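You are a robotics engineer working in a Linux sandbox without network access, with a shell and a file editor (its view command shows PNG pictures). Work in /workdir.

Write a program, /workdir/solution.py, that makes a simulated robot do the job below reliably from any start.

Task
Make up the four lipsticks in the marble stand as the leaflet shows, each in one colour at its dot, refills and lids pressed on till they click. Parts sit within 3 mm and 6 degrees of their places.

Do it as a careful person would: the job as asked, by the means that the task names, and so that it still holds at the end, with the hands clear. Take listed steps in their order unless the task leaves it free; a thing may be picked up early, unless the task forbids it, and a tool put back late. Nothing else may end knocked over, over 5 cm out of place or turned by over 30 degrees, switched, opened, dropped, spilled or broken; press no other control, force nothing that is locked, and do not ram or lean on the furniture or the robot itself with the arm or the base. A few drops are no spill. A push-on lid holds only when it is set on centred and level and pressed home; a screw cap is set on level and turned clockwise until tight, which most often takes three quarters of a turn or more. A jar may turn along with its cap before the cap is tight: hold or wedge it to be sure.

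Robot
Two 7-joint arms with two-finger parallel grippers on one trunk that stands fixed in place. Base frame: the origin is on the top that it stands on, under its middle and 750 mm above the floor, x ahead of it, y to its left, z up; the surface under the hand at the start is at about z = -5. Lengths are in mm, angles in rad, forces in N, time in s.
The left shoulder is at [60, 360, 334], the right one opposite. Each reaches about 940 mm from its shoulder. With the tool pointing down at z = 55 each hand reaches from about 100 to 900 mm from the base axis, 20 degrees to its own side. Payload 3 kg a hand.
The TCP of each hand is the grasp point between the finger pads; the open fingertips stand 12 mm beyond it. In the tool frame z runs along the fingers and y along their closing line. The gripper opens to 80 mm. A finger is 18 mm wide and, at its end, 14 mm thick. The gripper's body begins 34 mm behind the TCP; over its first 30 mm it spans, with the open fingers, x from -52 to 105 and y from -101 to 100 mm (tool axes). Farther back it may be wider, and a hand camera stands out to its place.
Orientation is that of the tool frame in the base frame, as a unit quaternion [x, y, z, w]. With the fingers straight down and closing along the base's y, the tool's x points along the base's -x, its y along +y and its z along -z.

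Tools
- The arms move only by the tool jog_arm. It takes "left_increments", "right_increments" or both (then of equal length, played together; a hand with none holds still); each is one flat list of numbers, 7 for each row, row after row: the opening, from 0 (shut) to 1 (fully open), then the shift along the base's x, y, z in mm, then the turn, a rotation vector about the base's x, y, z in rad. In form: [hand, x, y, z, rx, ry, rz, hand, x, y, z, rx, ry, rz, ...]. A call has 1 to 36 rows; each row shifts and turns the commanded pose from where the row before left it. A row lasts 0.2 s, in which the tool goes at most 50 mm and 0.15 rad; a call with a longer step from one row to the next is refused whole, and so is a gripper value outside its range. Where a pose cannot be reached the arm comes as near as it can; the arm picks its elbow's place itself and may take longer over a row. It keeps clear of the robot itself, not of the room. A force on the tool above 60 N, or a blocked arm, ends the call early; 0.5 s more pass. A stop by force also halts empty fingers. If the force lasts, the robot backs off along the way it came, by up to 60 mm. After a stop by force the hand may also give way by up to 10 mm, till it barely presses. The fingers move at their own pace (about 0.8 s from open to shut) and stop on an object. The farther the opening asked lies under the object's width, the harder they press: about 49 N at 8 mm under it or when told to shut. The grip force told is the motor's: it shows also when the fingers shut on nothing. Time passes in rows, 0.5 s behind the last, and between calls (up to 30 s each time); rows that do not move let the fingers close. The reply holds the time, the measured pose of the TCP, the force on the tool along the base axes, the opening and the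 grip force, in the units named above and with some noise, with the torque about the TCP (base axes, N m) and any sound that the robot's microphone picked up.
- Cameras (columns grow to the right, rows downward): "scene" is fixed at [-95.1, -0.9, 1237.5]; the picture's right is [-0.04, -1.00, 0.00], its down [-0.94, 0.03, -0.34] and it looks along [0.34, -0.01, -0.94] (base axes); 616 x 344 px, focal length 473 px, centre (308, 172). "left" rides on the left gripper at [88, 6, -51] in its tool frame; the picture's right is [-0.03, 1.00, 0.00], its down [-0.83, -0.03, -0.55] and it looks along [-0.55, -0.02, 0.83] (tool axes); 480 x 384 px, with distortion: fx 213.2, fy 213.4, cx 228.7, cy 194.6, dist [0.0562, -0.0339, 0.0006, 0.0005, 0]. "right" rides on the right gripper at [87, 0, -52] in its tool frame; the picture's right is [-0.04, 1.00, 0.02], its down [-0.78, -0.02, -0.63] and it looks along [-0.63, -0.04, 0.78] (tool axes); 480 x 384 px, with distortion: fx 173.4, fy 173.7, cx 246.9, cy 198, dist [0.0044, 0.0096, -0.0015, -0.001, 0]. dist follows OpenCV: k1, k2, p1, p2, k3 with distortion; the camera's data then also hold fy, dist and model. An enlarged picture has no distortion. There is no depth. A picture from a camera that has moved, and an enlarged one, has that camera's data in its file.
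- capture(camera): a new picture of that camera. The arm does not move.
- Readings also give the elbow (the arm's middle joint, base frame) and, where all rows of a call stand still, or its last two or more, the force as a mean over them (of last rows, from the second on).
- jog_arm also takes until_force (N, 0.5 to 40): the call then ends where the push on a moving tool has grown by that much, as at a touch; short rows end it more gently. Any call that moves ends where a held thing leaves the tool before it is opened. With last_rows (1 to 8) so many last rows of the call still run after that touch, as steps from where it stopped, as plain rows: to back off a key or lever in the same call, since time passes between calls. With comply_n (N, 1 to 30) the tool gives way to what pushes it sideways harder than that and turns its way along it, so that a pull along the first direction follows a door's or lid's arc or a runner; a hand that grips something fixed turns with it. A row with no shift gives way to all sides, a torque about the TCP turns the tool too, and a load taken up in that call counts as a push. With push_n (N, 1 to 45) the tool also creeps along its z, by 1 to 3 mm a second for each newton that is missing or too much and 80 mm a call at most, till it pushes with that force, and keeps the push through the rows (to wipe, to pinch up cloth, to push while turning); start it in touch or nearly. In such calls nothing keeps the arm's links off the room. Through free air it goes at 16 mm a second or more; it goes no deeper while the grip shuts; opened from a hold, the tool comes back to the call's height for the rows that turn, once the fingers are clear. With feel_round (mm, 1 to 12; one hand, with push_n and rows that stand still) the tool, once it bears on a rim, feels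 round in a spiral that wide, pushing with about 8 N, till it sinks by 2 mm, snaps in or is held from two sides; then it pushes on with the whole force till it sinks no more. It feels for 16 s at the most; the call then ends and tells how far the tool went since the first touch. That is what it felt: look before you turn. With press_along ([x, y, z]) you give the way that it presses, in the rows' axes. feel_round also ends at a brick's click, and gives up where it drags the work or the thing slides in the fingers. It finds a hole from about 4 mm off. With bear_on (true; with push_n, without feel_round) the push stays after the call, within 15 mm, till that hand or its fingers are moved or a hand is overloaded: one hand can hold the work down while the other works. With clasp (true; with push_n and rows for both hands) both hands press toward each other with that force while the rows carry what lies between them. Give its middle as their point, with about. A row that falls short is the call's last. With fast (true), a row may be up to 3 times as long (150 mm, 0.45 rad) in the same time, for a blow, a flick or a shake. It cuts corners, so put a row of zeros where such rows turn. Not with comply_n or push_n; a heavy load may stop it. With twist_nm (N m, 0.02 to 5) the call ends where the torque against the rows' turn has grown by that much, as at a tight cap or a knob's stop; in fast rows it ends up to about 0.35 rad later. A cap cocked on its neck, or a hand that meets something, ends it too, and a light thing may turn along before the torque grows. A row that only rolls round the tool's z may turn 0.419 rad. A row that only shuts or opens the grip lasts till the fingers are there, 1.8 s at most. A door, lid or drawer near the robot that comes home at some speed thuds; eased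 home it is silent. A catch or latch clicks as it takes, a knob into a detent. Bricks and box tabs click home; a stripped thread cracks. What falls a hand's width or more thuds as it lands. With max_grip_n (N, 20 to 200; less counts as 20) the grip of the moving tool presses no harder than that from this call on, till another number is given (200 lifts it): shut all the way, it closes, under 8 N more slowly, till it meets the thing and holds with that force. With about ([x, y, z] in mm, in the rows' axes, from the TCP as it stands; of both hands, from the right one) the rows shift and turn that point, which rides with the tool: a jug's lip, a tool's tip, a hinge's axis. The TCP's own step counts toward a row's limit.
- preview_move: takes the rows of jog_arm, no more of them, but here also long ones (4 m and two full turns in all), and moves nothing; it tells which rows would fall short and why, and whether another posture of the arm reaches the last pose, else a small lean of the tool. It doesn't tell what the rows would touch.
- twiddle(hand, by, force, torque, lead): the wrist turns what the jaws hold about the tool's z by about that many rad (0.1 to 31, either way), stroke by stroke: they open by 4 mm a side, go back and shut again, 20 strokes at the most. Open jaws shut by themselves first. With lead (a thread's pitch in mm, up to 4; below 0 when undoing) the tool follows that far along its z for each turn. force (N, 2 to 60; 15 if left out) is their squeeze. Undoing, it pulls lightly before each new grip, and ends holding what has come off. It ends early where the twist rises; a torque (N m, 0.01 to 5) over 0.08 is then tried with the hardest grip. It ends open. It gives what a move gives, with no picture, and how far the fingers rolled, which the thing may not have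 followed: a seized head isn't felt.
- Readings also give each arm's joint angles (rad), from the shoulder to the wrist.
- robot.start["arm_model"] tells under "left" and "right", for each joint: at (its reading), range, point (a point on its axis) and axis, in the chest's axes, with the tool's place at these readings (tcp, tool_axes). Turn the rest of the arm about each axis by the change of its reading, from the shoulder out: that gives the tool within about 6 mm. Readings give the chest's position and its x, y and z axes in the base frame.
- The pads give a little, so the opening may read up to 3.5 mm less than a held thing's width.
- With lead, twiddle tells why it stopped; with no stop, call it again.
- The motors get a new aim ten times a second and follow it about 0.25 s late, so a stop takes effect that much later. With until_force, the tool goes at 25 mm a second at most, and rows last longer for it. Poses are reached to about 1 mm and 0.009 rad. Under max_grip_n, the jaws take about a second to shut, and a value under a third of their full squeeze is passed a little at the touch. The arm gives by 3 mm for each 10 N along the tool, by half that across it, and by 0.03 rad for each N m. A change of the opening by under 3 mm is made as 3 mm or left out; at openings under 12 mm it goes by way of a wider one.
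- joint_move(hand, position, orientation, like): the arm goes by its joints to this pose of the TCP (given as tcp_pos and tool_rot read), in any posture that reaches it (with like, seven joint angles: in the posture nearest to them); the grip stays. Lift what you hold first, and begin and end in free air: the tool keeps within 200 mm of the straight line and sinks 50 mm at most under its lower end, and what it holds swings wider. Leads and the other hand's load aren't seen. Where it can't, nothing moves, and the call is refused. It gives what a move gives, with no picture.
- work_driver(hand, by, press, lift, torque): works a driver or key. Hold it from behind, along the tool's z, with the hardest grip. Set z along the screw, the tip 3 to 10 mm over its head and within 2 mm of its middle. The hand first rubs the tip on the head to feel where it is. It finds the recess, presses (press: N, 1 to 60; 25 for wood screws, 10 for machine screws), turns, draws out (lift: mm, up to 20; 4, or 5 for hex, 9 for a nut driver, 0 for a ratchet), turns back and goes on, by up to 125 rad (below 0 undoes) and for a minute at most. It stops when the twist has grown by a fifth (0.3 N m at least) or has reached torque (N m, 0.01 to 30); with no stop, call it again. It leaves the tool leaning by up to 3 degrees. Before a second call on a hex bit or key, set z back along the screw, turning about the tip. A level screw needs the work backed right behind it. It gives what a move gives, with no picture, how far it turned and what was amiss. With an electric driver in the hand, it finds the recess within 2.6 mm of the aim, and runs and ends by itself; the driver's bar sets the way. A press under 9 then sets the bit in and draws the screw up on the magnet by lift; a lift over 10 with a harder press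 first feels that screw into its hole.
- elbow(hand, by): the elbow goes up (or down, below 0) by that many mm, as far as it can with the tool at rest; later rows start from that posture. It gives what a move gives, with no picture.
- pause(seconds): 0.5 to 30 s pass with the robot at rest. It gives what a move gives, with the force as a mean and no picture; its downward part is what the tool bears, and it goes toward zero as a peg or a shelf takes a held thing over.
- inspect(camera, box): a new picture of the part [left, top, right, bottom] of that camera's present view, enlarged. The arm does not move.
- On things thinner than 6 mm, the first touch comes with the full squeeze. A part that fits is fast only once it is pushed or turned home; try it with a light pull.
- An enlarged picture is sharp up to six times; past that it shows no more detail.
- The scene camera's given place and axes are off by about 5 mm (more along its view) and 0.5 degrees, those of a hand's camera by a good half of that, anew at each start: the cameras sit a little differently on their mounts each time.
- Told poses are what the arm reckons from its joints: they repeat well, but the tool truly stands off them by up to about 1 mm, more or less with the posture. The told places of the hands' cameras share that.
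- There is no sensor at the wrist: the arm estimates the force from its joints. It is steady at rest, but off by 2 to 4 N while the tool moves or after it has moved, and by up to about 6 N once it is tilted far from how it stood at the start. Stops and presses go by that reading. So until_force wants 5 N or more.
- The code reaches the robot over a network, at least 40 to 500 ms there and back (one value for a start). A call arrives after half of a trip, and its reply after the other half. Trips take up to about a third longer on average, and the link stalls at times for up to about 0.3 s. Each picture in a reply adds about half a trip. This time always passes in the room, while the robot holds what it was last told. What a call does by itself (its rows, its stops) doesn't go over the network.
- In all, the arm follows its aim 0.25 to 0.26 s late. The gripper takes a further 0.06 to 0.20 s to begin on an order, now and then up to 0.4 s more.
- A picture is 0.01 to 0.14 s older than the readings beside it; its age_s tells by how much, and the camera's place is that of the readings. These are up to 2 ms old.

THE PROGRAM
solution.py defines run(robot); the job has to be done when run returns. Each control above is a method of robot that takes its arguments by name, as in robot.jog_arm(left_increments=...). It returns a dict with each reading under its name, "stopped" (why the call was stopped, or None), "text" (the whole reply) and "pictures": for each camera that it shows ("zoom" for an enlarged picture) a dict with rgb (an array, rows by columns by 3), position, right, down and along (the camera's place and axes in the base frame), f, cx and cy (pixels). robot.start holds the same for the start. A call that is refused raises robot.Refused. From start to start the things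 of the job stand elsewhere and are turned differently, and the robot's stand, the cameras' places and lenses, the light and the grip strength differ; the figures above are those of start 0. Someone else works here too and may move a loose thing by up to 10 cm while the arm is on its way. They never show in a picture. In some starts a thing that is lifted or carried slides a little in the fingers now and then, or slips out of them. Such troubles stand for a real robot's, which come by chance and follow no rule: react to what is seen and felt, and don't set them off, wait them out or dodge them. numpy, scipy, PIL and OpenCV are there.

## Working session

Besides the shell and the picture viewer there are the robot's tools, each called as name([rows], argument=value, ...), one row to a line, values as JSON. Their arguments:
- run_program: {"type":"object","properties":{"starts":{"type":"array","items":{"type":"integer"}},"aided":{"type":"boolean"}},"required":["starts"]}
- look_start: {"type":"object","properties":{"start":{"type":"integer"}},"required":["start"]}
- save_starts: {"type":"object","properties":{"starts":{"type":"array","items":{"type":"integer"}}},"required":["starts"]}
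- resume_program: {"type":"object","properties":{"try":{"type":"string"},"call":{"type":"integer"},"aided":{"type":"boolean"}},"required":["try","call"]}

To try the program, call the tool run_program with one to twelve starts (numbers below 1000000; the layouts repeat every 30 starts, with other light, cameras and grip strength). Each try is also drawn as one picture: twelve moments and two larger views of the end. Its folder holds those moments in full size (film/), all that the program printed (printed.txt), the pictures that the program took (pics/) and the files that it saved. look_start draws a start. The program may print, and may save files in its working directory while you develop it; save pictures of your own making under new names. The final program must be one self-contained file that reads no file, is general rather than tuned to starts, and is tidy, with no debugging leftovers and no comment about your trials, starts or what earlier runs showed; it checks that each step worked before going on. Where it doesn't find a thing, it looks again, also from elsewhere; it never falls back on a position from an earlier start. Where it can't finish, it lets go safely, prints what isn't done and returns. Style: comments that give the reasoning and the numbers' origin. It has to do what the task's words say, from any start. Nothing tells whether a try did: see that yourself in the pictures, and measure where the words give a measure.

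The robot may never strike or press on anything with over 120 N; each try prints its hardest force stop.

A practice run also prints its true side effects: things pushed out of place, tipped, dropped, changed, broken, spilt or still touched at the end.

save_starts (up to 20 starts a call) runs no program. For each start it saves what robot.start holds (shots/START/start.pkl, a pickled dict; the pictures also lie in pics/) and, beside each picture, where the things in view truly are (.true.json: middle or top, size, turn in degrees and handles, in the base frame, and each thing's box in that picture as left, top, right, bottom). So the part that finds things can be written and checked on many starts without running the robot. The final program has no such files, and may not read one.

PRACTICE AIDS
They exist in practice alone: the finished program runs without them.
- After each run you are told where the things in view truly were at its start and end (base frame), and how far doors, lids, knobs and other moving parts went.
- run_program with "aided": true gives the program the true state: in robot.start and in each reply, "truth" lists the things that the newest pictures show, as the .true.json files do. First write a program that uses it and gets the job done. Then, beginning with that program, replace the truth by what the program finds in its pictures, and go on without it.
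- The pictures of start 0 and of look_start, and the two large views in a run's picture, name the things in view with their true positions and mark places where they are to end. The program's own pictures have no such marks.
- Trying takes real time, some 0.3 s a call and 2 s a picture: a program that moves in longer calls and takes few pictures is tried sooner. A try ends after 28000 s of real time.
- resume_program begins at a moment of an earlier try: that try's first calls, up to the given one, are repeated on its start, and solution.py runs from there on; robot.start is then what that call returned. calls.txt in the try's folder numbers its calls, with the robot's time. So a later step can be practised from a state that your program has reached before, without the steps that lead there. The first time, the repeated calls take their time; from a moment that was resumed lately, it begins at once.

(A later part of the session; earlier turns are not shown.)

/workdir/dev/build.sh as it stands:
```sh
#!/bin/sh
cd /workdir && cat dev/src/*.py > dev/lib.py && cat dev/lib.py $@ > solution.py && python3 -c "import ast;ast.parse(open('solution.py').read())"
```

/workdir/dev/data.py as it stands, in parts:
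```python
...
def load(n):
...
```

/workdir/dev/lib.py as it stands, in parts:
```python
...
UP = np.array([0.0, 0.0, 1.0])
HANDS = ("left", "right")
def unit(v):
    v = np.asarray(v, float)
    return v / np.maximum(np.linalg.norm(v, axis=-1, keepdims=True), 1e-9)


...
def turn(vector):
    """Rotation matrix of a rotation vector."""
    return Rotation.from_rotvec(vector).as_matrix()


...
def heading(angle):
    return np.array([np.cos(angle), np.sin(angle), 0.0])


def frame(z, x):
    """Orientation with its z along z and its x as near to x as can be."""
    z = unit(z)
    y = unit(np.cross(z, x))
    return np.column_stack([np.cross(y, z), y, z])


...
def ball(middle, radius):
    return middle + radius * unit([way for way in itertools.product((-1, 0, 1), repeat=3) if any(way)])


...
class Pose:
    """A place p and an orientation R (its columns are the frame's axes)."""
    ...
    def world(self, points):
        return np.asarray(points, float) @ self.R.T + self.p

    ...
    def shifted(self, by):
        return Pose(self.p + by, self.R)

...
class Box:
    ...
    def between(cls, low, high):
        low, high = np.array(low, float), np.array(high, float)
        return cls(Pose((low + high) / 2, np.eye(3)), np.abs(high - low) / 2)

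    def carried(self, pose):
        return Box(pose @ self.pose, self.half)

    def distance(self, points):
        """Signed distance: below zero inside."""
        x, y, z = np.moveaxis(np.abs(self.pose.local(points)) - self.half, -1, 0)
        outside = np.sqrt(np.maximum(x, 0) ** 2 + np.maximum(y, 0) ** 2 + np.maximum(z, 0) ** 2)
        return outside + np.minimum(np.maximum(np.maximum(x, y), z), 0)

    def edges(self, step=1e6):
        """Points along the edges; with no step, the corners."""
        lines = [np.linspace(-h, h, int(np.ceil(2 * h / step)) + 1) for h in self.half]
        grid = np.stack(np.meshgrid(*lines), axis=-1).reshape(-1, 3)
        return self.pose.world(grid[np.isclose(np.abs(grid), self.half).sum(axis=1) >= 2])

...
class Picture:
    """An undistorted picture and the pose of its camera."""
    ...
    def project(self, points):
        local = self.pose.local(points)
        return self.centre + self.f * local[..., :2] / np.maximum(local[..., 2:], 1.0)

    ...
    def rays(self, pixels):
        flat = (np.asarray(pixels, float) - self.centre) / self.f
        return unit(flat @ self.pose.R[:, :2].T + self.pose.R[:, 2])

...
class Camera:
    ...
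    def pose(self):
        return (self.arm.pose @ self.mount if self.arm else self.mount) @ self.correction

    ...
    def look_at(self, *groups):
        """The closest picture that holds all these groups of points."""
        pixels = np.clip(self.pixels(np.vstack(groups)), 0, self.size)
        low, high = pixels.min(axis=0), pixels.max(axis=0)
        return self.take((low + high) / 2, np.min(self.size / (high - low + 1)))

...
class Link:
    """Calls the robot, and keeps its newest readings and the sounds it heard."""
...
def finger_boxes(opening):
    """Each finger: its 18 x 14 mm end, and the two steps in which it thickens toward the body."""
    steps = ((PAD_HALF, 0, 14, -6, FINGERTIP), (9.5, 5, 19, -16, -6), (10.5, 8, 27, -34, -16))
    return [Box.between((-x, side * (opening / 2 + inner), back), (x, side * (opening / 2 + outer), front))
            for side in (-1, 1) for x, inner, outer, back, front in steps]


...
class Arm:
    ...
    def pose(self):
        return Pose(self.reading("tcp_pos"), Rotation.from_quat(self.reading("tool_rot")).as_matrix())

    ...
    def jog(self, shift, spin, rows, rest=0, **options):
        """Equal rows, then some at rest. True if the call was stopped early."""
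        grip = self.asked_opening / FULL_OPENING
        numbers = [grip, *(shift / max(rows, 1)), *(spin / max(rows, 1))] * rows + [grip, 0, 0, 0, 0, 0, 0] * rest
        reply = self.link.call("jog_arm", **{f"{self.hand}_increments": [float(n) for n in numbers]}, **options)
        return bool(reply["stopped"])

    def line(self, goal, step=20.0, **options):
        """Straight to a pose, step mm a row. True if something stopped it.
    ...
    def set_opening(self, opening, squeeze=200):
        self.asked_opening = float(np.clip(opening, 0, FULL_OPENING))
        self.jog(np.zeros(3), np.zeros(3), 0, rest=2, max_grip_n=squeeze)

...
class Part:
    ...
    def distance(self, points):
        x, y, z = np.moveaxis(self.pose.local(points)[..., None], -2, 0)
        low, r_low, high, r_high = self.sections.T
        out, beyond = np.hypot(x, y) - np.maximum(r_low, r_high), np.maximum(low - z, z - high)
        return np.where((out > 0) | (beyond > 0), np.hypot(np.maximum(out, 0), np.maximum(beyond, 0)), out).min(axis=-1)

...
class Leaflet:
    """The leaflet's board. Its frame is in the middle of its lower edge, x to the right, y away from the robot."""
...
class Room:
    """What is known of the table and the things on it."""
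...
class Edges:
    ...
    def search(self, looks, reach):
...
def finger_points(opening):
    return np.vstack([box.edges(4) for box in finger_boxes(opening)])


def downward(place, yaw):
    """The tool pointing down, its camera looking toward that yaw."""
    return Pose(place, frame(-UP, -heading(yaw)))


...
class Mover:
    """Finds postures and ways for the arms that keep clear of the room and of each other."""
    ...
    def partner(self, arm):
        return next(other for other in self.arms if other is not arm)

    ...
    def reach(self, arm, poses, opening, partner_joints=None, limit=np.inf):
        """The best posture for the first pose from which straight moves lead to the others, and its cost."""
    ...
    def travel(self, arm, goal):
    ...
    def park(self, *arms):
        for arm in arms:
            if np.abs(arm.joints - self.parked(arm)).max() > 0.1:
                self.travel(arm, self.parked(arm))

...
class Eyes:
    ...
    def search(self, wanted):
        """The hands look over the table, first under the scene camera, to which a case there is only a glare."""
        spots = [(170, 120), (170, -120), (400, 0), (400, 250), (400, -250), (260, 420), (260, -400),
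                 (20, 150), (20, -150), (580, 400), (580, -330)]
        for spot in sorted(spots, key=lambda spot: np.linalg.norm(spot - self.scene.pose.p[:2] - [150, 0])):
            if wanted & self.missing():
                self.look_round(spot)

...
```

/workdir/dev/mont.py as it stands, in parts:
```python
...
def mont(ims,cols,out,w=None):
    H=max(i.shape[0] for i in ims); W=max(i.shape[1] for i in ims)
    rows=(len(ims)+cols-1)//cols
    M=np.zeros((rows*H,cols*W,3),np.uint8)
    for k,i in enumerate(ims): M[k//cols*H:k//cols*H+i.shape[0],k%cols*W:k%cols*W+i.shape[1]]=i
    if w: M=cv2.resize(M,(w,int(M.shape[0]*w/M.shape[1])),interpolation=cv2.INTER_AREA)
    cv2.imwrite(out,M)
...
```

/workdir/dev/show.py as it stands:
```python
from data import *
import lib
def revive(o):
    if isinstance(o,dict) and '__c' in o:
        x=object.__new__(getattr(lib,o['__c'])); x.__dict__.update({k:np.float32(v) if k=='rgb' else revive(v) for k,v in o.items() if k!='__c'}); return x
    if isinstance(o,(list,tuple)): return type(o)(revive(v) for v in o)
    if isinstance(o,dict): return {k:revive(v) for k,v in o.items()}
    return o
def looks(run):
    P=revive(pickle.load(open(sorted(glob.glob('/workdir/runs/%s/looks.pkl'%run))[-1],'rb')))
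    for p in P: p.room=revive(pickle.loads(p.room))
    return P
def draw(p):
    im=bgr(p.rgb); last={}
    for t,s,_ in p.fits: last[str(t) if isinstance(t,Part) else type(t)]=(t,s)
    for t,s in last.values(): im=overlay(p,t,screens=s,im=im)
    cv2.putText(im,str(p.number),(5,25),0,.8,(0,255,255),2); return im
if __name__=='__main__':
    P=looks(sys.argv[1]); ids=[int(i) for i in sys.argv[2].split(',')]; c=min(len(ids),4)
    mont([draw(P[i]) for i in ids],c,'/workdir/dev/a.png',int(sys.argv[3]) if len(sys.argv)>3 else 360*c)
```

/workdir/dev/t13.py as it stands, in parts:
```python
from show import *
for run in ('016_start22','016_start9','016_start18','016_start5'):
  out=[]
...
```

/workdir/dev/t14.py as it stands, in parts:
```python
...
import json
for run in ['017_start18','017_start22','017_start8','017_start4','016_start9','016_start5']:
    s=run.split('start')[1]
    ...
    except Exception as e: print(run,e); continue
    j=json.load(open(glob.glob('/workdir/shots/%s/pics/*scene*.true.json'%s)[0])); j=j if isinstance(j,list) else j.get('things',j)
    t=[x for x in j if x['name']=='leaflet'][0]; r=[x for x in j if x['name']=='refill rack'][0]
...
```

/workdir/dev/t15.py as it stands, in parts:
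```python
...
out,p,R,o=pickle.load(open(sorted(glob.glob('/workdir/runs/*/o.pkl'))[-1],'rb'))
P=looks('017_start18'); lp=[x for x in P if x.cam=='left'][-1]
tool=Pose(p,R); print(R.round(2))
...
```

View /workdir/dev/a.png

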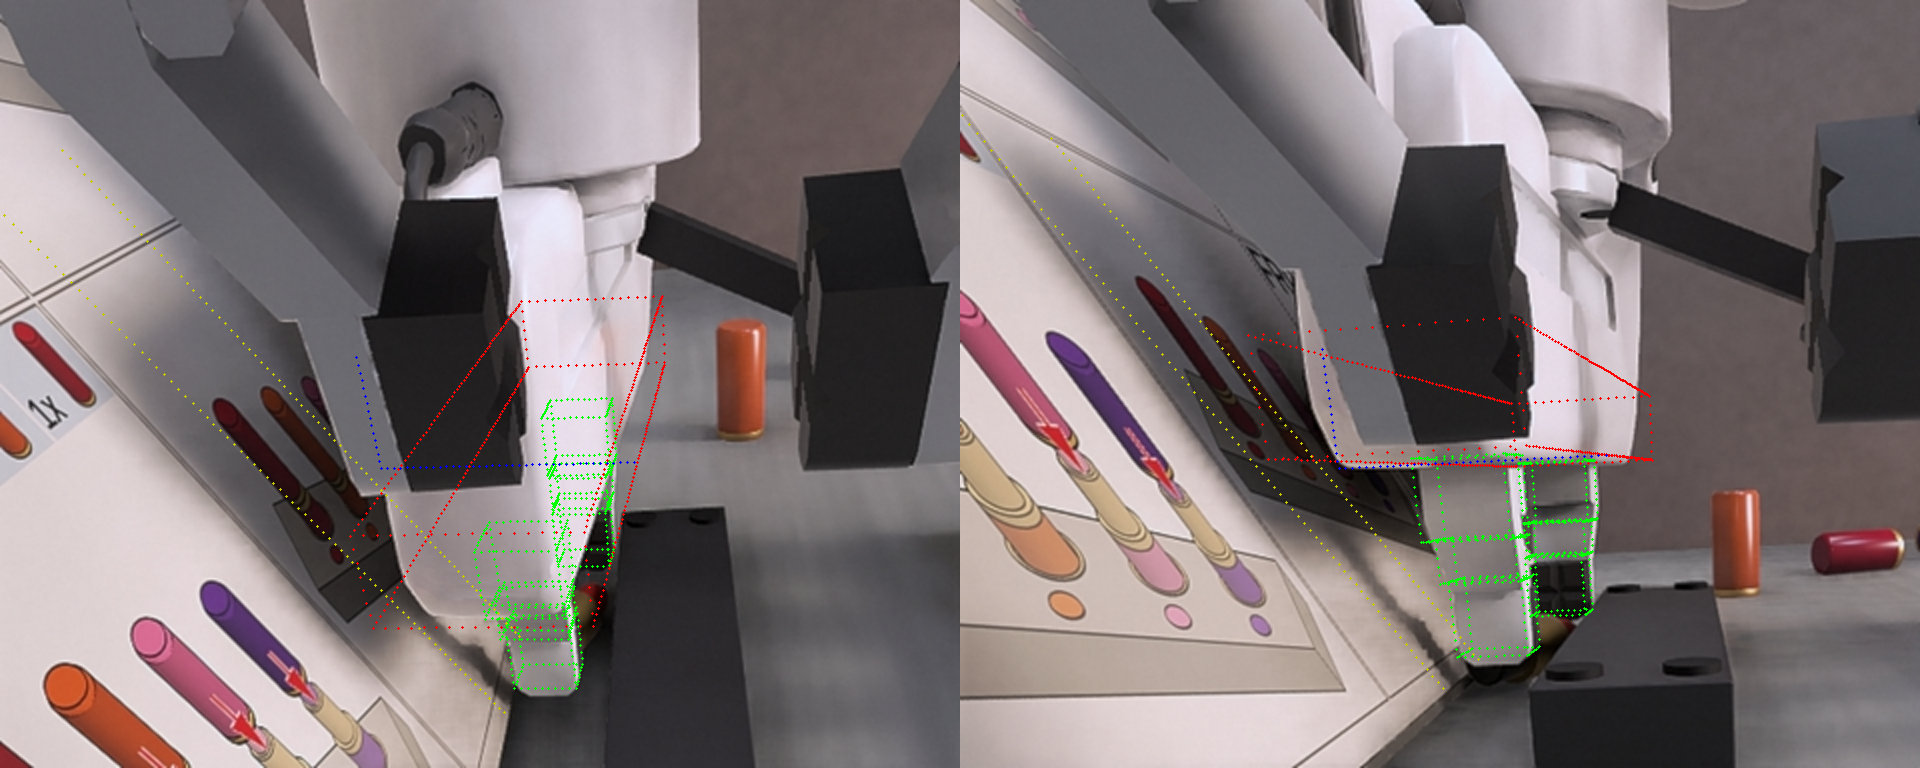

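```bash
cd /workdir
cat > /tmp/e.py <<'EOF'


def run(robot):
    link = Link(robot); arms = [Arm(link, h) for h in HANDS]; L, R = arms
    import pickle
    out = []
    room = Room(); room.table = -200.0
    mover = Mover(arms, room)
    for arm in arms: arm.line(Pose([*arm.pose.p[:2], 400], arm.pose.R), 40.0)
    mover.park(*arms)
    def go(arm, pose):
        q, c = mover.reach(arm, [pose], 80, mover.partner(arm).joints)
        if q is None: print('no', arm.hand, pose.p); return False
        mover.travel(arm, q); return True
    for A, B, s in ((R, L, 1), (L, R, -1)):
        mover.park(*arms)
        A.set_opening(32); B.set_opening(80)
        go(B, downward([350, s * 130, 480], -s * np.pi / 2) @ Pose(np.zeros(3), turn([0, -0.5, 0])))
        for z, x in (([0, 0, -1], [0, -s, 0]), ([0, s * 0.5, -1], [0, -s, -1]), ([0, s, 0.1], [0, 0, -1]), ([0, s * 0.4, -1], [-1, 0, 0])):
            if go(A, Pose([350, -s * 20, 350], frame(z, x))):
                p = B.camera.look_at(ball(A.pose.world([0, 0, -50]), 105))
                out.append((A.hand, np.uint8(p.rgb), p.f, p.centre, p.pose.p, p.pose.R, A.pose.p, A.pose.R, A.opening, A.camera.mount.p, A.camera.mount.R))
    pickle.dump(out, open('h.pkl', 'wb'))
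EOF
dev/build.sh /tmp/e.py
```

```text
(no output)
```

run_program(starts=[0], aided=true)

```text
start 0: the program ran to its end; ended at 65 s after 37 calls; force stops 0; side effects: none; picture: runs/020_start0/film.png
truly, at the start (base frame, mm): lipstick stand middle [320.0, -38.0, 6.0], turned -69.0 degrees; lipstick case middle [354.0, 224.0, 12.0], turned -46.0 degrees; lipstick case middle [416.0, 150.0, 12.0], turned 28.0 degrees; lipstick case middle [310.0, 134.0, 12.0], turned 16.0 degrees; lipstick case middle [352.0, -266.0, 12.0], turned 116.0 degrees; lipstick refill middle [423.0, -17.0, 28.0], turned -28.0 degrees; lipstick lid middle [496.0, 242.0, 6.0], turned 39.0 degrees; lipstick refill middle [471.0, -130.0, 3.0], turned -4.0 degrees; lipstick lid middle [428.0, -193.0, 6.0], turned -85.0 degrees; lipstick refill middle [423.0, 207.0, 3.0], turned 86.0 degrees; lipstick lid middle [247.0, -169.0, 6.0], turned 52.0 degrees; lipstick refill middle [423.0, 31.0, 28.0], turned -125.0 degrees; lipstick lid middle [286.0, -307.0, 6.0], turned 98.0 degrees; leaflet middle [620.0, -41.0, 119.0], turned -90.0 degrees; refill rack middle [423.0, 7.0, 5.0], turned -90.0 degrees
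truly, at the end (base frame, mm): lipstick stand middle [320.0, -38.0, 6.0], turned -69.0 degrees; lipstick case middle [354.0, 224.0, 12.0], turned -46.0 degrees; lipstick case middle [416.0, 150.0, 12.0], turned 28.0 degrees; lipstick case middle [310.0, 134.0, 12.0], turned 16.0 degrees; lipstick case middle [352.0, -266.0, 12.0], turned 116.0 degrees; lipstick refill middle [423.0, -17.0, 28.0], turned -28.0 degrees; lipstick lid middle [496.0, 242.0, 6.0], turned 39.0 degrees; lipstick refill middle [471.0, -130.0, 3.0], turned -4.0 degrees; lipstick lid middle [428.0, -193.0, 6.0], turned -85.0 degrees; lipstick refill middle [423.0, 207.0, 3.0], turned 86.0 degrees; lipstick lid middle [247.0, -169.0, 6.0], turned 52.0 degrees; lipstick refill middle [423.0, 31.0, 28.0], turned -125.0 degrees; lipstick lid middle [286.0, -307.0, 6.0], turned 98.0 degrees; refill rack middle [423.0, 7.0, 5.0], turned -90.0 degrees; leaflet middle [620.0, -41.0, 119.0], turned -90.0 degrees
```

```bash
cd /workdir/dev && cat > t16.py <<'EOF'
from show import *
out=pickle.load(open(sorted(glob.glob('/workdir/runs/*/h.pkl'))[-1],'rb'))
ims=[]
B=eval(sys.argv[2]) if len(sys.argv)>2 else []
for i in map(int,sys.argv[1].split(',')):
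    if i>=len(out): continue
    h,rgb,f,c,cp,cR,p,R,o,mp,mR=out[i]
    k=1.0 if not B else 1.7; tool=Pose(p,R)
    pic=Picture(np.float32(rgb),f,c,Pose(cp,cR))
    im=cv2.resize(rgb[...,::-1],None,fx=k,fy=k,interpolation=cv2.INTER_CUBIC)
    def dots(pts,col):
        for q in pic.project(pts): cv2.circle(im,tuple(np.int32((q+.5)*k)),1,col,-1)
    if B:
        for b in finger_boxes(o): dots(b.carried(tool).edges(3),(0,255,0))
    for b,col in zip(B,[(0,0,255),(255,0,0),(0,160,160),(200,0,200)]): dots(Box.between(*b).carried(tool).edges(3),col)
    cv2.putText(im,h+str(i),(5,25),0,.8,(0,255,255),2)
    ims.append(im)
mont(ims,4 if not B else 2,'a.png',1600)
EOF
python3 t16.py 0,1,2,3,4,5,6,7
```

```text
(no output)
```

View /workdir/dev/a.png

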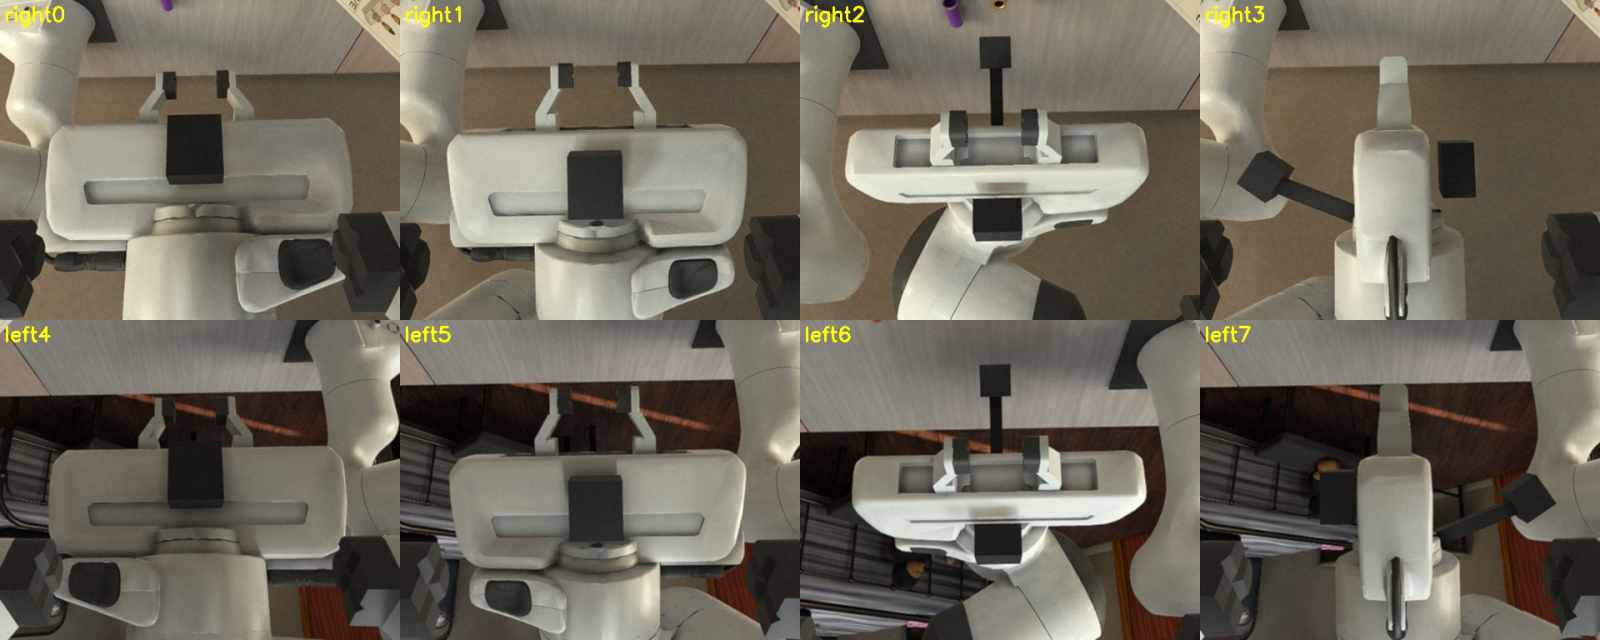

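```bash
cd /workdir/dev && python3 t16.py 1,3,2,7 "[((-52,-16,-72),(-30,16,-37)),((-20,-102,-55),(20,102,-34)),((-45,-102,-145),(34,102,-85))]"
```

```text
(no output)
```

View /workdir/dev/a.png

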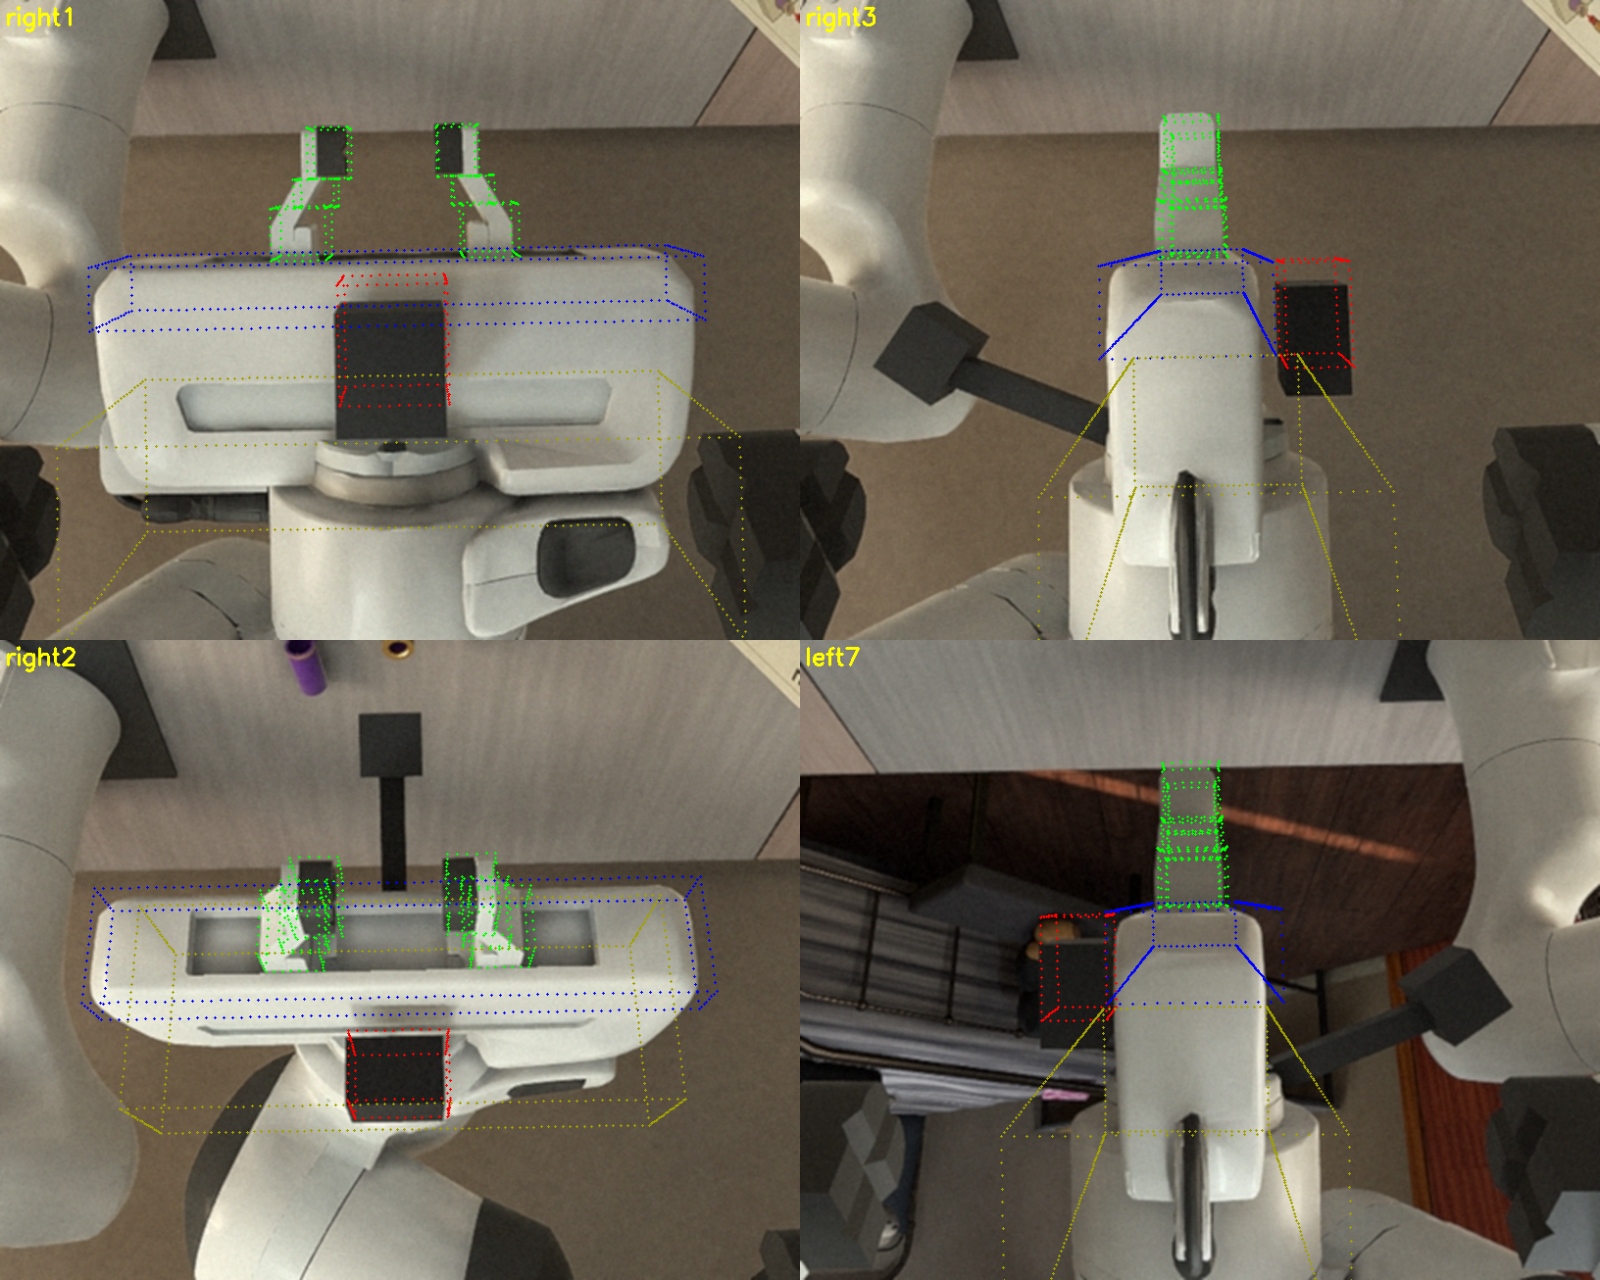

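```bash
cd /workdir/dev && cat > t17.py <<'EOF'
from show import *
import json,re
blk=Box.between((-52,-16,-82),(-30,16,-46)); body=Box.between((-20,-102,-90),(20,102,-34))
for run in ['017_start18','017_start22','017_start8','017_start4','016_start9','016_start22','016_start18','016_start5']:
    s=run.split('start')[1]
    P=looks(run)
    j=json.load(open(glob.glob('/workdir/shots/%s/pics/*scene*.true.json'%s)[0])); j=j if isinstance(j,list) else j.get('things',j)
    t=[x for x in j if x['name']=='leaflet'][0]; r=[x for x in j if x['name']=='refill rack'][0]
    l=P[-1].room.leaflet
    yaw=np.arctan2(l.box.pose.R[1,0],l.box.pose.R[0,0])
    if abs(np.degrees(yaw)-t['yaw'])>1: yaw=np.radians(t['yaw'])
    n=heading(yaw+np.pi/2); front=np.array(t['centre'])-n*t['size'][1]/2; table=P[-1].room.table; front[2]=table+4
    leaf=Leaflet(Pose(front,turn(UP*yaw)),t['size'][0])
    rack=P[-1].room.rack
    L=open('/workdir/runs/%s/log.txt'%run).read().splitlines(); pic=None
    for i,x in enumerate(L):
        m=re.search(r'fit pic(\d+)',x)
        if m: pic=P[int(m.group(1))]
        m=re.search(r'#(\d+) .* jog (.) \[(.*?)\] F \[(.*?)\] o ([\d.]+)',x)
        if m and pic is not None and pic.tool and pic.cam[0]==m.group(2):
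            p=np.array(m.group(3).split(),float); o=float(m.group(5))
            if p[2]<table+32 and leaf.box.distance(p)<45:
                tool=Pose(p,pic.tool.R)
                g=lambda bs,s=leaf.box:min(s.distance(b.carried(tool).edges(2)).min() for b in bs)
                print(run,m.group(1),m.group(2),'STOP' if 'stopped' in x else 'ok  ','z %.1f o %.0f'%(p[2]-table,o),'finger %.1f block %.1f body %.1f told %.1f rack %.1f'%(g(finger_boxes(o)),g([blk]),g([body]),g([Box.between((-52,-101,-64),(0,101,-34))]),g(finger_boxes(o),rack.box)),'x',(leaf.pose.R.T@tool.R[:,0]).round(2))
EOF
python3 t17.py
```

```text
017_start18 283 r STOP z 23.7 o 69 finger 6.9 block 6.8 body 21.3 told -4.8 rack 3.7 x [-0.07 -1.    0.  ]
017_start18 289 r STOP z 24.8 o 69 finger 6.7 block 6.8 body 20.3 told -5.8 rack 3.2 x [-0.08 -1.    0.  ]
017_start18 295 r STOP z 25.0 o 69 finger 6.8 block 7.2 body 20.6 told -5.5 rack 3.3 x [-0.08 -1.   -0.  ]
017_start18 301 r STOP z 25.3 o 69 finger 7.0 block 7.3 body 20.6 told -5.4 rack 3.2 x [-0.08 -1.    0.  ]
017_start18 307 r STOP z 25.6 o 69 finger 6.7 block 7.0 body 20.3 told -5.8 rack 3.8 x [-0.08 -1.    0.  ]
017_start18 313 r STOP z 25.4 o 69 finger 7.1 block 7.5 body 20.8 told -5.3 rack 3.1 x [-0.08 -1.    0.  ]
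017_start18 319 r STOP z 25.0 o 69 finger 6.0 block 6.2 body 19.5 told -6.6 rack 4.1 x [-0.08 -1.    0.  ]
017_start18 325 r STOP z 24.3 o 69 finger 6.6 block 6.8 body 20.4 told -5.7 rack 3.2 x [-0.08 -1.    0.  ]
017_start18 331 r STOP z 25.4 o 69 finger 6.5 block 6.8 body 20.1 told -6.0 rack 3.8 x [-0.08 -1.    0.  ]
017_start22 179 r ok   z 16.6 o 28 finger 16.0 block 85.0 body 40.8 told 51.9 rack 46.8 x [0.39 0.83 0.41]
017_start22 180 r ok   z 16.8 o 13 finger 19.2 block 85.2 body 41.1 told 52.2 rack 53.5 x [0.39 0.83 0.41]
017_start22 181 r ok   z 16.8 o 13 finger 19.2 block 85.2 body 41.1 told 52.2 rack 53.5 x [0.39 0.83 0.41]
017_start22 258 r STOP z 30.1 o 74 finger 9.3 block 7.8 body 25.8 told -0.4 rack 4.6 x [-0.02 -1.    0.  ]
017_start22 276 r STOP z 23.4 o 74 finger 8.4 block 6.6 body 25.6 told -0.6 rack 1.0 x [ 0. -1. -0.]
017_start22 282 r STOP z 23.5 o 74 finger 5.6 block 5.5 body 20.2 told -5.9 rack 3.8 x [-0.06 -1.    0.  ]
017_start22 288 r STOP z 22.0 o 74 finger 5.7 block 5.7 body 20.9 told -5.2 rack 2.8 x [-0.06 -1.   -0.  ]
017_start22 294 r STOP z 23.6 o 74 finger 5.9 block 5.4 body 20.9 told -5.2 rack 3.9 x [-0.06 -1.    0.  ]
017_start22 300 r STOP z 22.9 o 74 finger 5.4 block 4.9 body 20.5 told -5.6 rack 4.0 x [-0.06 -1.    0.  ]
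017_start22 306 r STOP z 20.3 o 74 finger 4.5 block 4.3 body 19.7 told -6.4 rack 3.3 x [-0.06 -1.   -0.  ]
017_start22 312 r STOP z 22.4 o 74 finger 4.7 block 4.6 body 19.9 told -6.2 rack 4.3 x [-0.06 -1.   -0.  ]
017_start8 251 r STOP z 25.6 o 76 finger 7.7 block 8.5 body 21.6 told -4.4 rack 19.9 x [ 0.08 -1.   -0.  ]
017_start8 257 r STOP z 26.9 o 76 finger 7.9 block 8.6 body 22.2 told -3.8 rack 20.5 x [ 0.08 -1.   -0.  ]
017_start8 263 r STOP z 23.4 o 76 finger 7.2 block 7.7 body 21.3 told -4.7 rack 19.0 x [ 0.08 -1.   -0.  ]
017_start8 277 l ok   z 14.3 o 75 finger 4.3 block 1.1 body 19.4 told -6.7 rack 15.8 x [ 0.01 -1.   -0.  ]
017_start8 278 l ok   z 14.4 o 60 finger 4.4 block 1.1 body 19.5 told -6.7 rack 17.7 x [ 0.01 -1.   -0.  ]
017_start8 279 l ok   z 14.4 o 60 finger 4.4 block 1.1 body 19.5 told -6.7 rack 17.7 x [ 0.01 -1.   -0.  ]
017_start4 216 l ok   z 16.8 o 71 finger 9.7 block 80.8 body 41.4 told 51.8 rack 3.1 x [-0.04  0.91  0.41]
017_start4 217 l ok   z 16.8 o 56 finger 10.2 block 81.0 body 41.6 told 52.0 rack 1.9 x [-0.04  0.91  0.41]
017_start4 218 l ok   z 16.8 o 56 finger 10.2 block 81.0 body 41.6 told 52.0 rack 1.9 x [-0.04  0.91  0.41]
016_start9 282 l STOP z 28.8 o 3 finger 4.4 block 2.5 body 15.9 told -7.0 rack 10.5 x [-0.08 -1.    0.  ]
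016_start9 283 l ok   z 28.8 o 3 finger 4.2 block 2.4 body 15.7 told -6.9 rack 10.7 x [-0.08 -1.    0.  ]
016_start9 284 l ok   z 27.0 o 3 finger 10.0 block 8.1 body 21.4 told -4.6 rack 3.4 x [-0.08 -1.    0.  ]
016_start9 296 l STOP z 28.9 o 3 finger 4.0 block 2.1 body 15.7 told -7.0 rack 11.4 x [-0.08 -1.    0.  ]
016_start9 297 l ok   z 28.8 o 3 finger 4.0 block 2.0 body 15.7 told -7.0 rack 11.4 x [-0.08 -1.    0.  ]
016_start9 298 l ok   z 26.2 o 3 finger 14.6 block 12.6 body 26.6 told 0.3 rack 18.4 x [-0.08 -1.    0.  ]
016_start9 309 l ok   z 14.9 o 58 finger 5.2 block 2.6 body 18.5 told -7.0 rack 4.1 x [ 0.05 -1.    0.  ]
016_start9 310 l ok   z 14.9 o 54 finger 5.3 block 2.6 body 18.5 told -7.0 rack 4.0 x [ 0.05 -1.    0.  ]
016_start9 311 l ok   z 14.9 o 54 finger 5.3 block 2.6 body 18.5 told -7.0 rack 4.0 x [ 0.05 -1.    0.  ]
016_start22 177 r ok   z 16.6 o 28 finger 15.5 block 84.5 body 40.7 told 51.8 rack 48.6 x [0.39 0.83 0.41]
016_start22 178 r ok   z 16.7 o 13 finger 18.8 block 84.7 body 40.9 told 52.0 rack 54.9 x [0.39 0.83 0.41]
016_start22 179 r ok   z 16.7 o 13 finger 18.8 block 84.7 body 40.9 told 52.0 rack 54.9 x [0.39 0.83 0.41]
016_start22 264 r STOP z 30.5 o 3 finger 9.8 block 7.8 body 26.7 told 0.5 rack 7.2 x [ 0.01 -1.    0.  ]
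016_start22 265 r ok   z 30.5 o 3 finger 9.5 block 7.4 body 26.4 told 0.2 rack 7.6 x [ 0.01 -1.    0.  ]
016_start22 266 r STOP z 30.4 o 3 finger 29.9 block 27.7 body 46.9 told 20.6 rack 35.3 x [ 0.01 -1.    0.  ]
016_start22 276 r STOP z 30.7 o 3 finger 14.9 block 14.1 body 14.7 told -7.0 rack 12.7 x [ 0.27 -0.96  0.  ]
016_start22 277 r ok   z 30.6 o 3 finger 14.8 block 14.0 body 14.6 told -6.9 rack 12.6 x [ 0.27 -0.96  0.  ]
016_start22 295 r ok   z 17.5 o 46 finger 3.8 block 42.1 body 13.7 told -3.2 rack 4.8 x [ 0.48 -0.78 -0.41]
016_start22 296 r ok   z 17.9 o 26 finger 8.2 block 42.3 body 13.9 told -3.0 rack 13.2 x [ 0.48 -0.78 -0.41]
016_start22 297 r ok   z 17.9 o 26 finger 8.2 block 42.3 body 14.0 told -2.9 rack 13.3 x [ 0.48 -0.78 -0.41]
016_start22 298 r ok   z 17.8 o 47 finger 3.7 block 42.3 body 13.9 told -3.0 rack 4.3 x [ 0.48 -0.78 -0.41]
016_start22 309 l ok   z 16.9 o 41 finger 4.4 block 75.0 body 13.2 told 24.8 rack 6.2 x [-0.48  0.78  0.41]
016_start22 310 l ok   z 17.0 o 26 finger 7.9 block 75.2 body 14.0 told 25.5 rack 13.8 x [-0.48  0.78  0.41]
016_start22 311 l ok   z 17.0 o 26 finger 7.9 block 75.2 body 14.0 told 25.5 rack 13.8 x [-0.48  0.78  0.41]
016_start22 312 l ok   z 17.0 o 41 finger 4.7 block 75.2 body 14.0 told 25.5 rack 7.4 x [-0.48  0.78  0.41]
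016_start22 319 l ok   z 17.4 o 46 finger 4.9 block 76.6 body 15.3 told 26.9 rack 5.3 x [-0.47  0.78  0.4 ]
016_start22 320 l ok   z 17.5 o 26 finger 8.8 block 76.2 body 14.9 told 26.4 rack 13.5 x [-0.47  0.78  0.4 ]
016_start22 321 l ok   z 17.5 o 26 finger 8.8 block 76.2 body 14.9 told 26.4 rack 13.5 x [-0.47  0.78  0.4 ]
016_start22 322 l ok   z 17.4 o 45 finger 4.5 block 76.1 body 14.8 told 26.3 rack 5.2 x [-0.47  0.78  0.4 ]
016_start22 336 r ok   z 16.4 o 41 finger 5.2 block 27.4 body 10.7 told -6.7 rack 4.9 x [ 0.45 -0.87 -0.2 ]
016_start22 337 r ok   z 16.4 o 26 finger 8.2 block 27.2 body 10.6 told -6.9 rack 11.1 x [ 0.45 -0.87 -0.2 ]
016_start22 338 r ok   z 16.4 o 26 finger 8.2 block 27.2 body 10.6 told -6.9 rack 11.1 x [ 0.45 -0.87 -0.2 ]
016_start22 339 r ok   z 16.4 o 41 finger 5.1 block 27.3 body 10.7 told -6.8 rack 5.1 x [ 0.45 -0.87 -0.2 ]
016_start22 345 r ok   z 15.8 o 41 finger 4.8 block 27.8 body 10.5 told -7.0 rack 5.6 x [ 0.45 -0.87 -0.21]
016_start22 346 r ok   z 16.1 o 26 finger 8.2 block 28.0 body 10.6 told -6.8 rack 11.8 x [ 0.45 -0.87 -0.21]
016_start22 347 r ok   z 16.1 o 26 finger 8.2 block 28.0 body 10.6 told -6.8 rack 11.8 x [ 0.45 -0.87 -0.21]
016_start22 348 r ok   z 16.0 o 41 finger 4.9 block 27.9 body 10.6 told -6.9 rack 5.8 x [ 0.45 -0.87 -0.21]
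016_start22 361 r ok   z 17.4 o 66 finger 3.6 block 79.4 body 11.8 told 20.2 rack 1.4 x [0.5  0.77 0.41]
016_start22 362 r ok   z 17.6 o 59 finger 5.1 block 79.5 body 11.9 told 20.2 rack 1.1 x [0.5  0.77 0.41]
016_start22 363 r ok   z 17.6 o 59 finger 5.1 block 79.5 body 11.9 told 20.2 rack 1.1 x [0.5  0.77 0.41]
016_start18 275 r STOP z 29.2 o 3 finger 11.6 block 9.6 body 23.8 told -2.3 rack 5.8 x [ 0.07 -1.    0.  ]
016_start18 276 r ok   z 29.1 o 4 finger 11.7 block 9.8 body 23.9 told -2.2 rack 5.6 x [ 0.07 -1.    0.  ]
016_start18 277 r ok   z 29.0 o 4 finger 11.2 block 9.2 body 23.4 told -2.7 rack 6.2 x [ 0.07 -1.    0.  ]
016_start18 284 r STOP z 29.0 o 2 finger 12.4 block 10.6 body 24.5 told -1.5 rack 4.7 x [ 0.07 -1.   -0.  ]
016_start18 285 r ok   z 29.0 o 2 finger 12.3 block 10.5 body 24.4 told -1.6 rack 4.8 x [ 0.07 -1.   -0.  ]
016_start18 286 r ok   z 29.0 o 3 finger 11.9 block 10.0 body 24.0 told -2.1 rack 5.4 x [ 0.07 -1.   -0.  ]
016_start18 294 r STOP z 22.0 o 58 finger 6.5 block 6.0 body 20.6 told -5.5 rack 3.7 x [-0.06 -1.    0.  ]
016_start18 300 r STOP z 22.8 o 58 finger 7.8 block 7.3 body 22.2 told -3.9 rack 3.1 x [-0.06 -1.   -0.  ]
016_start18 306 r STOP z 20.2 o 58 finger 6.6 block 6.0 body 20.7 told -5.4 rack 2.5 x [-0.06 -1.    0.  ]
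016_start18 312 r STOP z 23.3 o 58 finger 7.8 block 7.3 body 22.5 told -3.6 rack 3.8 x [-0.06 -1.   -0.  ]
016_start18 318 r STOP z 19.9 o 58 finger 6.3 block 6.0 body 20.3 told -5.8 rack 2.5 x [-0.07 -1.   -0.  ]
016_start18 324 r STOP z 22.2 o 58 finger 7.2 block 6.6 body 21.3 told -4.9 rack 3.2 x [-0.06 -1.    0.  ]
016_start18 330 r STOP z 21.2 o 58 finger 6.9 block 6.6 body 21.2 told -4.9 rack 2.8 x [-0.06 -1.   -0.  ]
016_start18 336 r STOP z 19.6 o 58 finger 6.3 block 5.5 body 20.5 told -5.7 rack 2.7 x [-0.06 -1.    0.  ]
016_start18 342 r STOP z 21.0 o 58 finger 6.7 block 6.4 body 21.3 told -4.8 rack 3.3 x [-0.06 -1.   -0.  ]
016_start5 172 l ok   z 17.3 o 33 finger 2.0 block 68.1 body 11.2 told 23.5 rack 4.3 x [-0.59  0.7   0.41]
016_start5 173 l ok   z 17.3 o 16 finger 6.4 block 68.0 body 11.1 told 23.4 rack 11.1 x [-0.59  0.7   0.41]
016_start5 174 l ok   z 17.3 o 16 finger 6.4 block 68.0 body 11.1 told 23.4 rack 11.1 x [-0.59  0.7   0.41]
```

```bash
cd /workdir && cat > /tmp/e.py <<'EOF'


def run(robot):
    link = Link(robot); arms = [Arm(link, h) for h in HANDS]; L, R = arms
    room = Room(); room.table = -5.0
    t = [x for x in robot.start['truth'] if x['name'] == 'leaflet'][0]
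    yaw = np.radians(t['yaw']); n = heading(yaw + np.pi / 2); front = np.array(t['centre']) - n * t['size'][1] / 2; front[2] = -1
    room.leaflet = Leaflet(Pose(front, turn(UP * yaw)), t['size'][0])
    mover = Mover(arms, room)
    N = room.leaflet.box.pose.R[:, 1]; up = room.leaflet.box.pose.R[:, 2]
    spot = front + up * 200
    blk = Box.between((-52, -16, -82), (-30, 16, -46))
    for arm in arms: arm.line(Pose([*arm.pose.p[:2], 400], arm.pose.R), 40.0)
    for A in arms:
        mover.park(*arms)
        A.set_opening(0)
        first = True
        for lean, yw in ((0, 0), (-20, 0), (-10, 0), (12, 0), (24, 0), (36, 0), (20, 15), (20, -15), (0, 0)):
            Rr = turn(UP * np.radians(yw)) @ downward([0, 0, 0], yaw + np.pi / 2).R @ turn([0, np.radians(lean), 0])
            nt = Rr.T @ N
            hb = (blk.edges() @ nt).max(); hf = (finger_points(2) @ nt).max(); hy = (Box.between((-20, -101, -90), (20, 101, -34)).edges() @ nt).max()
            h = max(hb, hf, hy)
            start = Pose(spot - N * (h + 25), Rr)
            if first: mover.travel(A, mover.reach(A, [start], 10)[0]); first = False
            else: A.line(start)
            A.jog(np.zeros(3), np.zeros(3), 0, rest=2)
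            left = A.line(start.shifted(N * 32), 1.0, until_force=5)
            print(A.hand, lean, yw, 'n', (A.pose.R.T @ N).round(2), 'support %.1f' % ((spot - A.pose.p) @ N), 'model block %.1f finger %.1f body %.1f' % (hb, hf, hy), left)
            A.line(start.shifted(-N * 15))
EOF
dev/build.sh /tmp/e.py
```

```text
(no output)
```

run_program(starts=[0], aided=true)

```text
start 0: the program ran to its end; ended at 228 s after 84 calls; force stops 0; side effects: none; picture: runs/021_start0/film.png
truly, at the start (base frame, mm): lipstick stand middle [320.0, -38.0, 6.0], turned -69.0 degrees; lipstick case middle [354.0, 224.0, 12.0], turned -46.0 degrees; lipstick case middle [416.0, 150.0, 12.0], turned 28.0 degrees; lipstick case middle [310.0, 134.0, 12.0], turned 16.0 degrees; lipstick case middle [352.0, -266.0, 12.0], turned 116.0 degrees; lipstick refill middle [423.0, -17.0, 28.0], turned -28.0 degrees; lipstick lid middle [496.0, 242.0, 6.0], turned 39.0 degrees; lipstick refill middle [471.0, -130.0, 3.0], turned -4.0 degrees; lipstick lid middle [428.0, -193.0, 6.0], turned -85.0 degrees; lipstick refill middle [423.0, 207.0, 3.0], turned 86.0 degrees; lipstick lid middle [247.0, -169.0, 6.0], turned 52.0 degrees; lipstick refill middle [423.0, 31.0, 28.0], turned -125.0 degrees; lipstick lid middle [286.0, -307.0, 6.0], turned 98.0 degrees; leaflet middle [620.0, -41.0, 119.0], turned -90.0 degrees; refill rack middle [423.0, 7.0, 5.0], turned -90.0 degrees
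truly, at the end (base frame, mm): lipstick stand middle [320.0, -38.0, 6.0], turned -69.0 degrees; lipstick case middle [354.0, 224.0, 12.0], turned -46.0 degrees; lipstick case middle [416.0, 150.0, 12.0], turned 28.0 degrees; lipstick case middle [310.0, 134.0, 12.0], turned 16.0 degrees; lipstick case middle [352.0, -266.0, 12.0], turned 116.0 degrees; lipstick refill middle [423.0, -17.0, 28.0], turned -28.0 degrees; lipstick lid middle [496.0, 242.0, 6.0], turned 39.0 degrees; lipstick refill middle [471.0, -130.0, 3.0], turned -4.0 degrees; lipstick lid middle [428.0, -193.0, 6.0], turned -85.0 degrees; lipstick refill middle [423.0, 207.0, 3.0], turned 86.0 degrees; lipstick lid middle [247.0, -169.0, 6.0], turned 52.0 degrees; lipstick refill middle [423.0, 31.0, 28.0], turned -125.0 degrees; lipstick lid middle [286.0, -307.0, 6.0], turned 98.0 degrees; leaflet middle [657.0, -39.0, 119.0], turned -90.0 degrees; refill rack middle [423.0, 7.0, 5.0], turned -90.0 degrees
left 0 0 n [-0.82 -0.    0.58] support 30.0 model block 16.2 finger 14.3 body -3.1 True
left -20 0 n [-0.57 -0.    0.82] support 21.5 model block -7.9 finger 15.0 body -16.4 True
left -10 0 n [-0.71  0.    0.71] support 20.4 model block 4.2 finger 14.8 body -9.9 True
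left 12 0 n [-0.92  0.    0.4 ] support 22.3 model block 29.9 finger 13.0 body 5.1 False
left 24 0 n [-0.98  0.    0.19] support 34.7 model block 42.3 finger 11.1 body 13.1 False
left 36 0 n [-1.   -0.   -0.02] support 46.8 model block 53.4 finger 11.1 body 21.6 False
left 20 15 n [-0.94 -0.21  0.27] support 32.1 model block 39.9 finger 14.9 body 31.1 False
left 20 -15 n [-0.94  0.22  0.27] support 32.5 model block 39.9 finger 14.9 body 31.1 False
left 0 0 n [-0.82  0.    0.57] support 9.2 model block 16.2 finger 14.3 body -3.1 False
right 0 0 n [-0.82  0.01  0.57] support 9.3 model block 16.2 finger 14.3 body -3.1 False
right -20 0 n [-0.58  0.    0.82] support 7.5 model block -7.9 finger 15.0 body -16.4 False
right -10 0 n [-0.71  0.    0.71] support 7.5 model block 4.2 finger 14.8 body -9.9 False
right 12 0 n [-0.92  0.    0.4 ] support 21.8 model block 29.9 finger 13.0 body 5.1 False
right 24 0 n [-0.98  0.    0.19] support 35.5 model block 42.3 finger 11.1 body 13.1 False
right 36 0 n [-1.   -0.   -0.01] support 46.1 model block 53.4 finger 11.1 body 21.6 False
right 20 15 n [-0.94 -0.21  0.27] support 32.7 model block 39.9 finger 14.9 body 31.1 False
right 20 -15 n [-0.94  0.22  0.27] support 31.7 model block 39.9 finger 14.9 body 31.1 False
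right 0 0 n [-0.82  0.    0.57] support 9.3 model block 16.2 finger 14.3 body -3.1 False
```

```bash
cd /workdir/dev && cat > t18.py <<'EOF'
from show import *
out,p,R,o=pickle.load(open(sorted(glob.glob('/workdir/runs/*/o.pkl'))[-1],'rb'))
ax=heading(np.radians(-94.2))
for rgb,f,c,cp,cR in out:
    pic=Picture(np.float32(rgb),f,c,Pose(cp,cR))
    g=cv2.cvtColor(rgb,cv2.COLOR_RGB2GRAY)
    ls=cv2.createLineSegmentDetector().detect(g)[0].reshape(-1,4)
    res=[]
    for l in ls:
        if np.hypot(*(l[:2]-l[2:]))>55 and min(l[0],l[2])>235:
            r=pic.rays(l.reshape(2,2)); d=unit(np.cross(np.cross(*r),ax)); d*=np.sign(d[2])
            a=np.degrees(np.arctan2(d@heading(np.radians(-4.2)),d[2]))
            if 25<a<42: res.append((int(np.hypot(*(l[:2]-l[2:]))),round(float(a),1)))
    print(sorted(res)[::-1])
EOF
python3 t18.py
```

```text
[(165, 37.5), (100, 28.4), (96, 30.0), (76, 30.0), (71, 38.8), (70, 30.5), (67, 29.9), (67, 29.7), (64, 30.1), (64, 29.9), (61, 31.2), (59, 29.9)]
[(153, 30.0), (106, 30.1), (83, 29.9), (71, 33.0)]
[(167, 40.8), (165, 29.5), (95, 30.0), (94, 29.9), (93, 29.4), (87, 29.8), (81, 29.9), (78, 29.7), (75, 29.9), (63, 30.1), (62, 37.0), (59, 30.0), (57, 35.1), (55, 30.0)]
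[(201, 29.8), (142, 29.8), (122, 36.6), (77, 30.2)]
```

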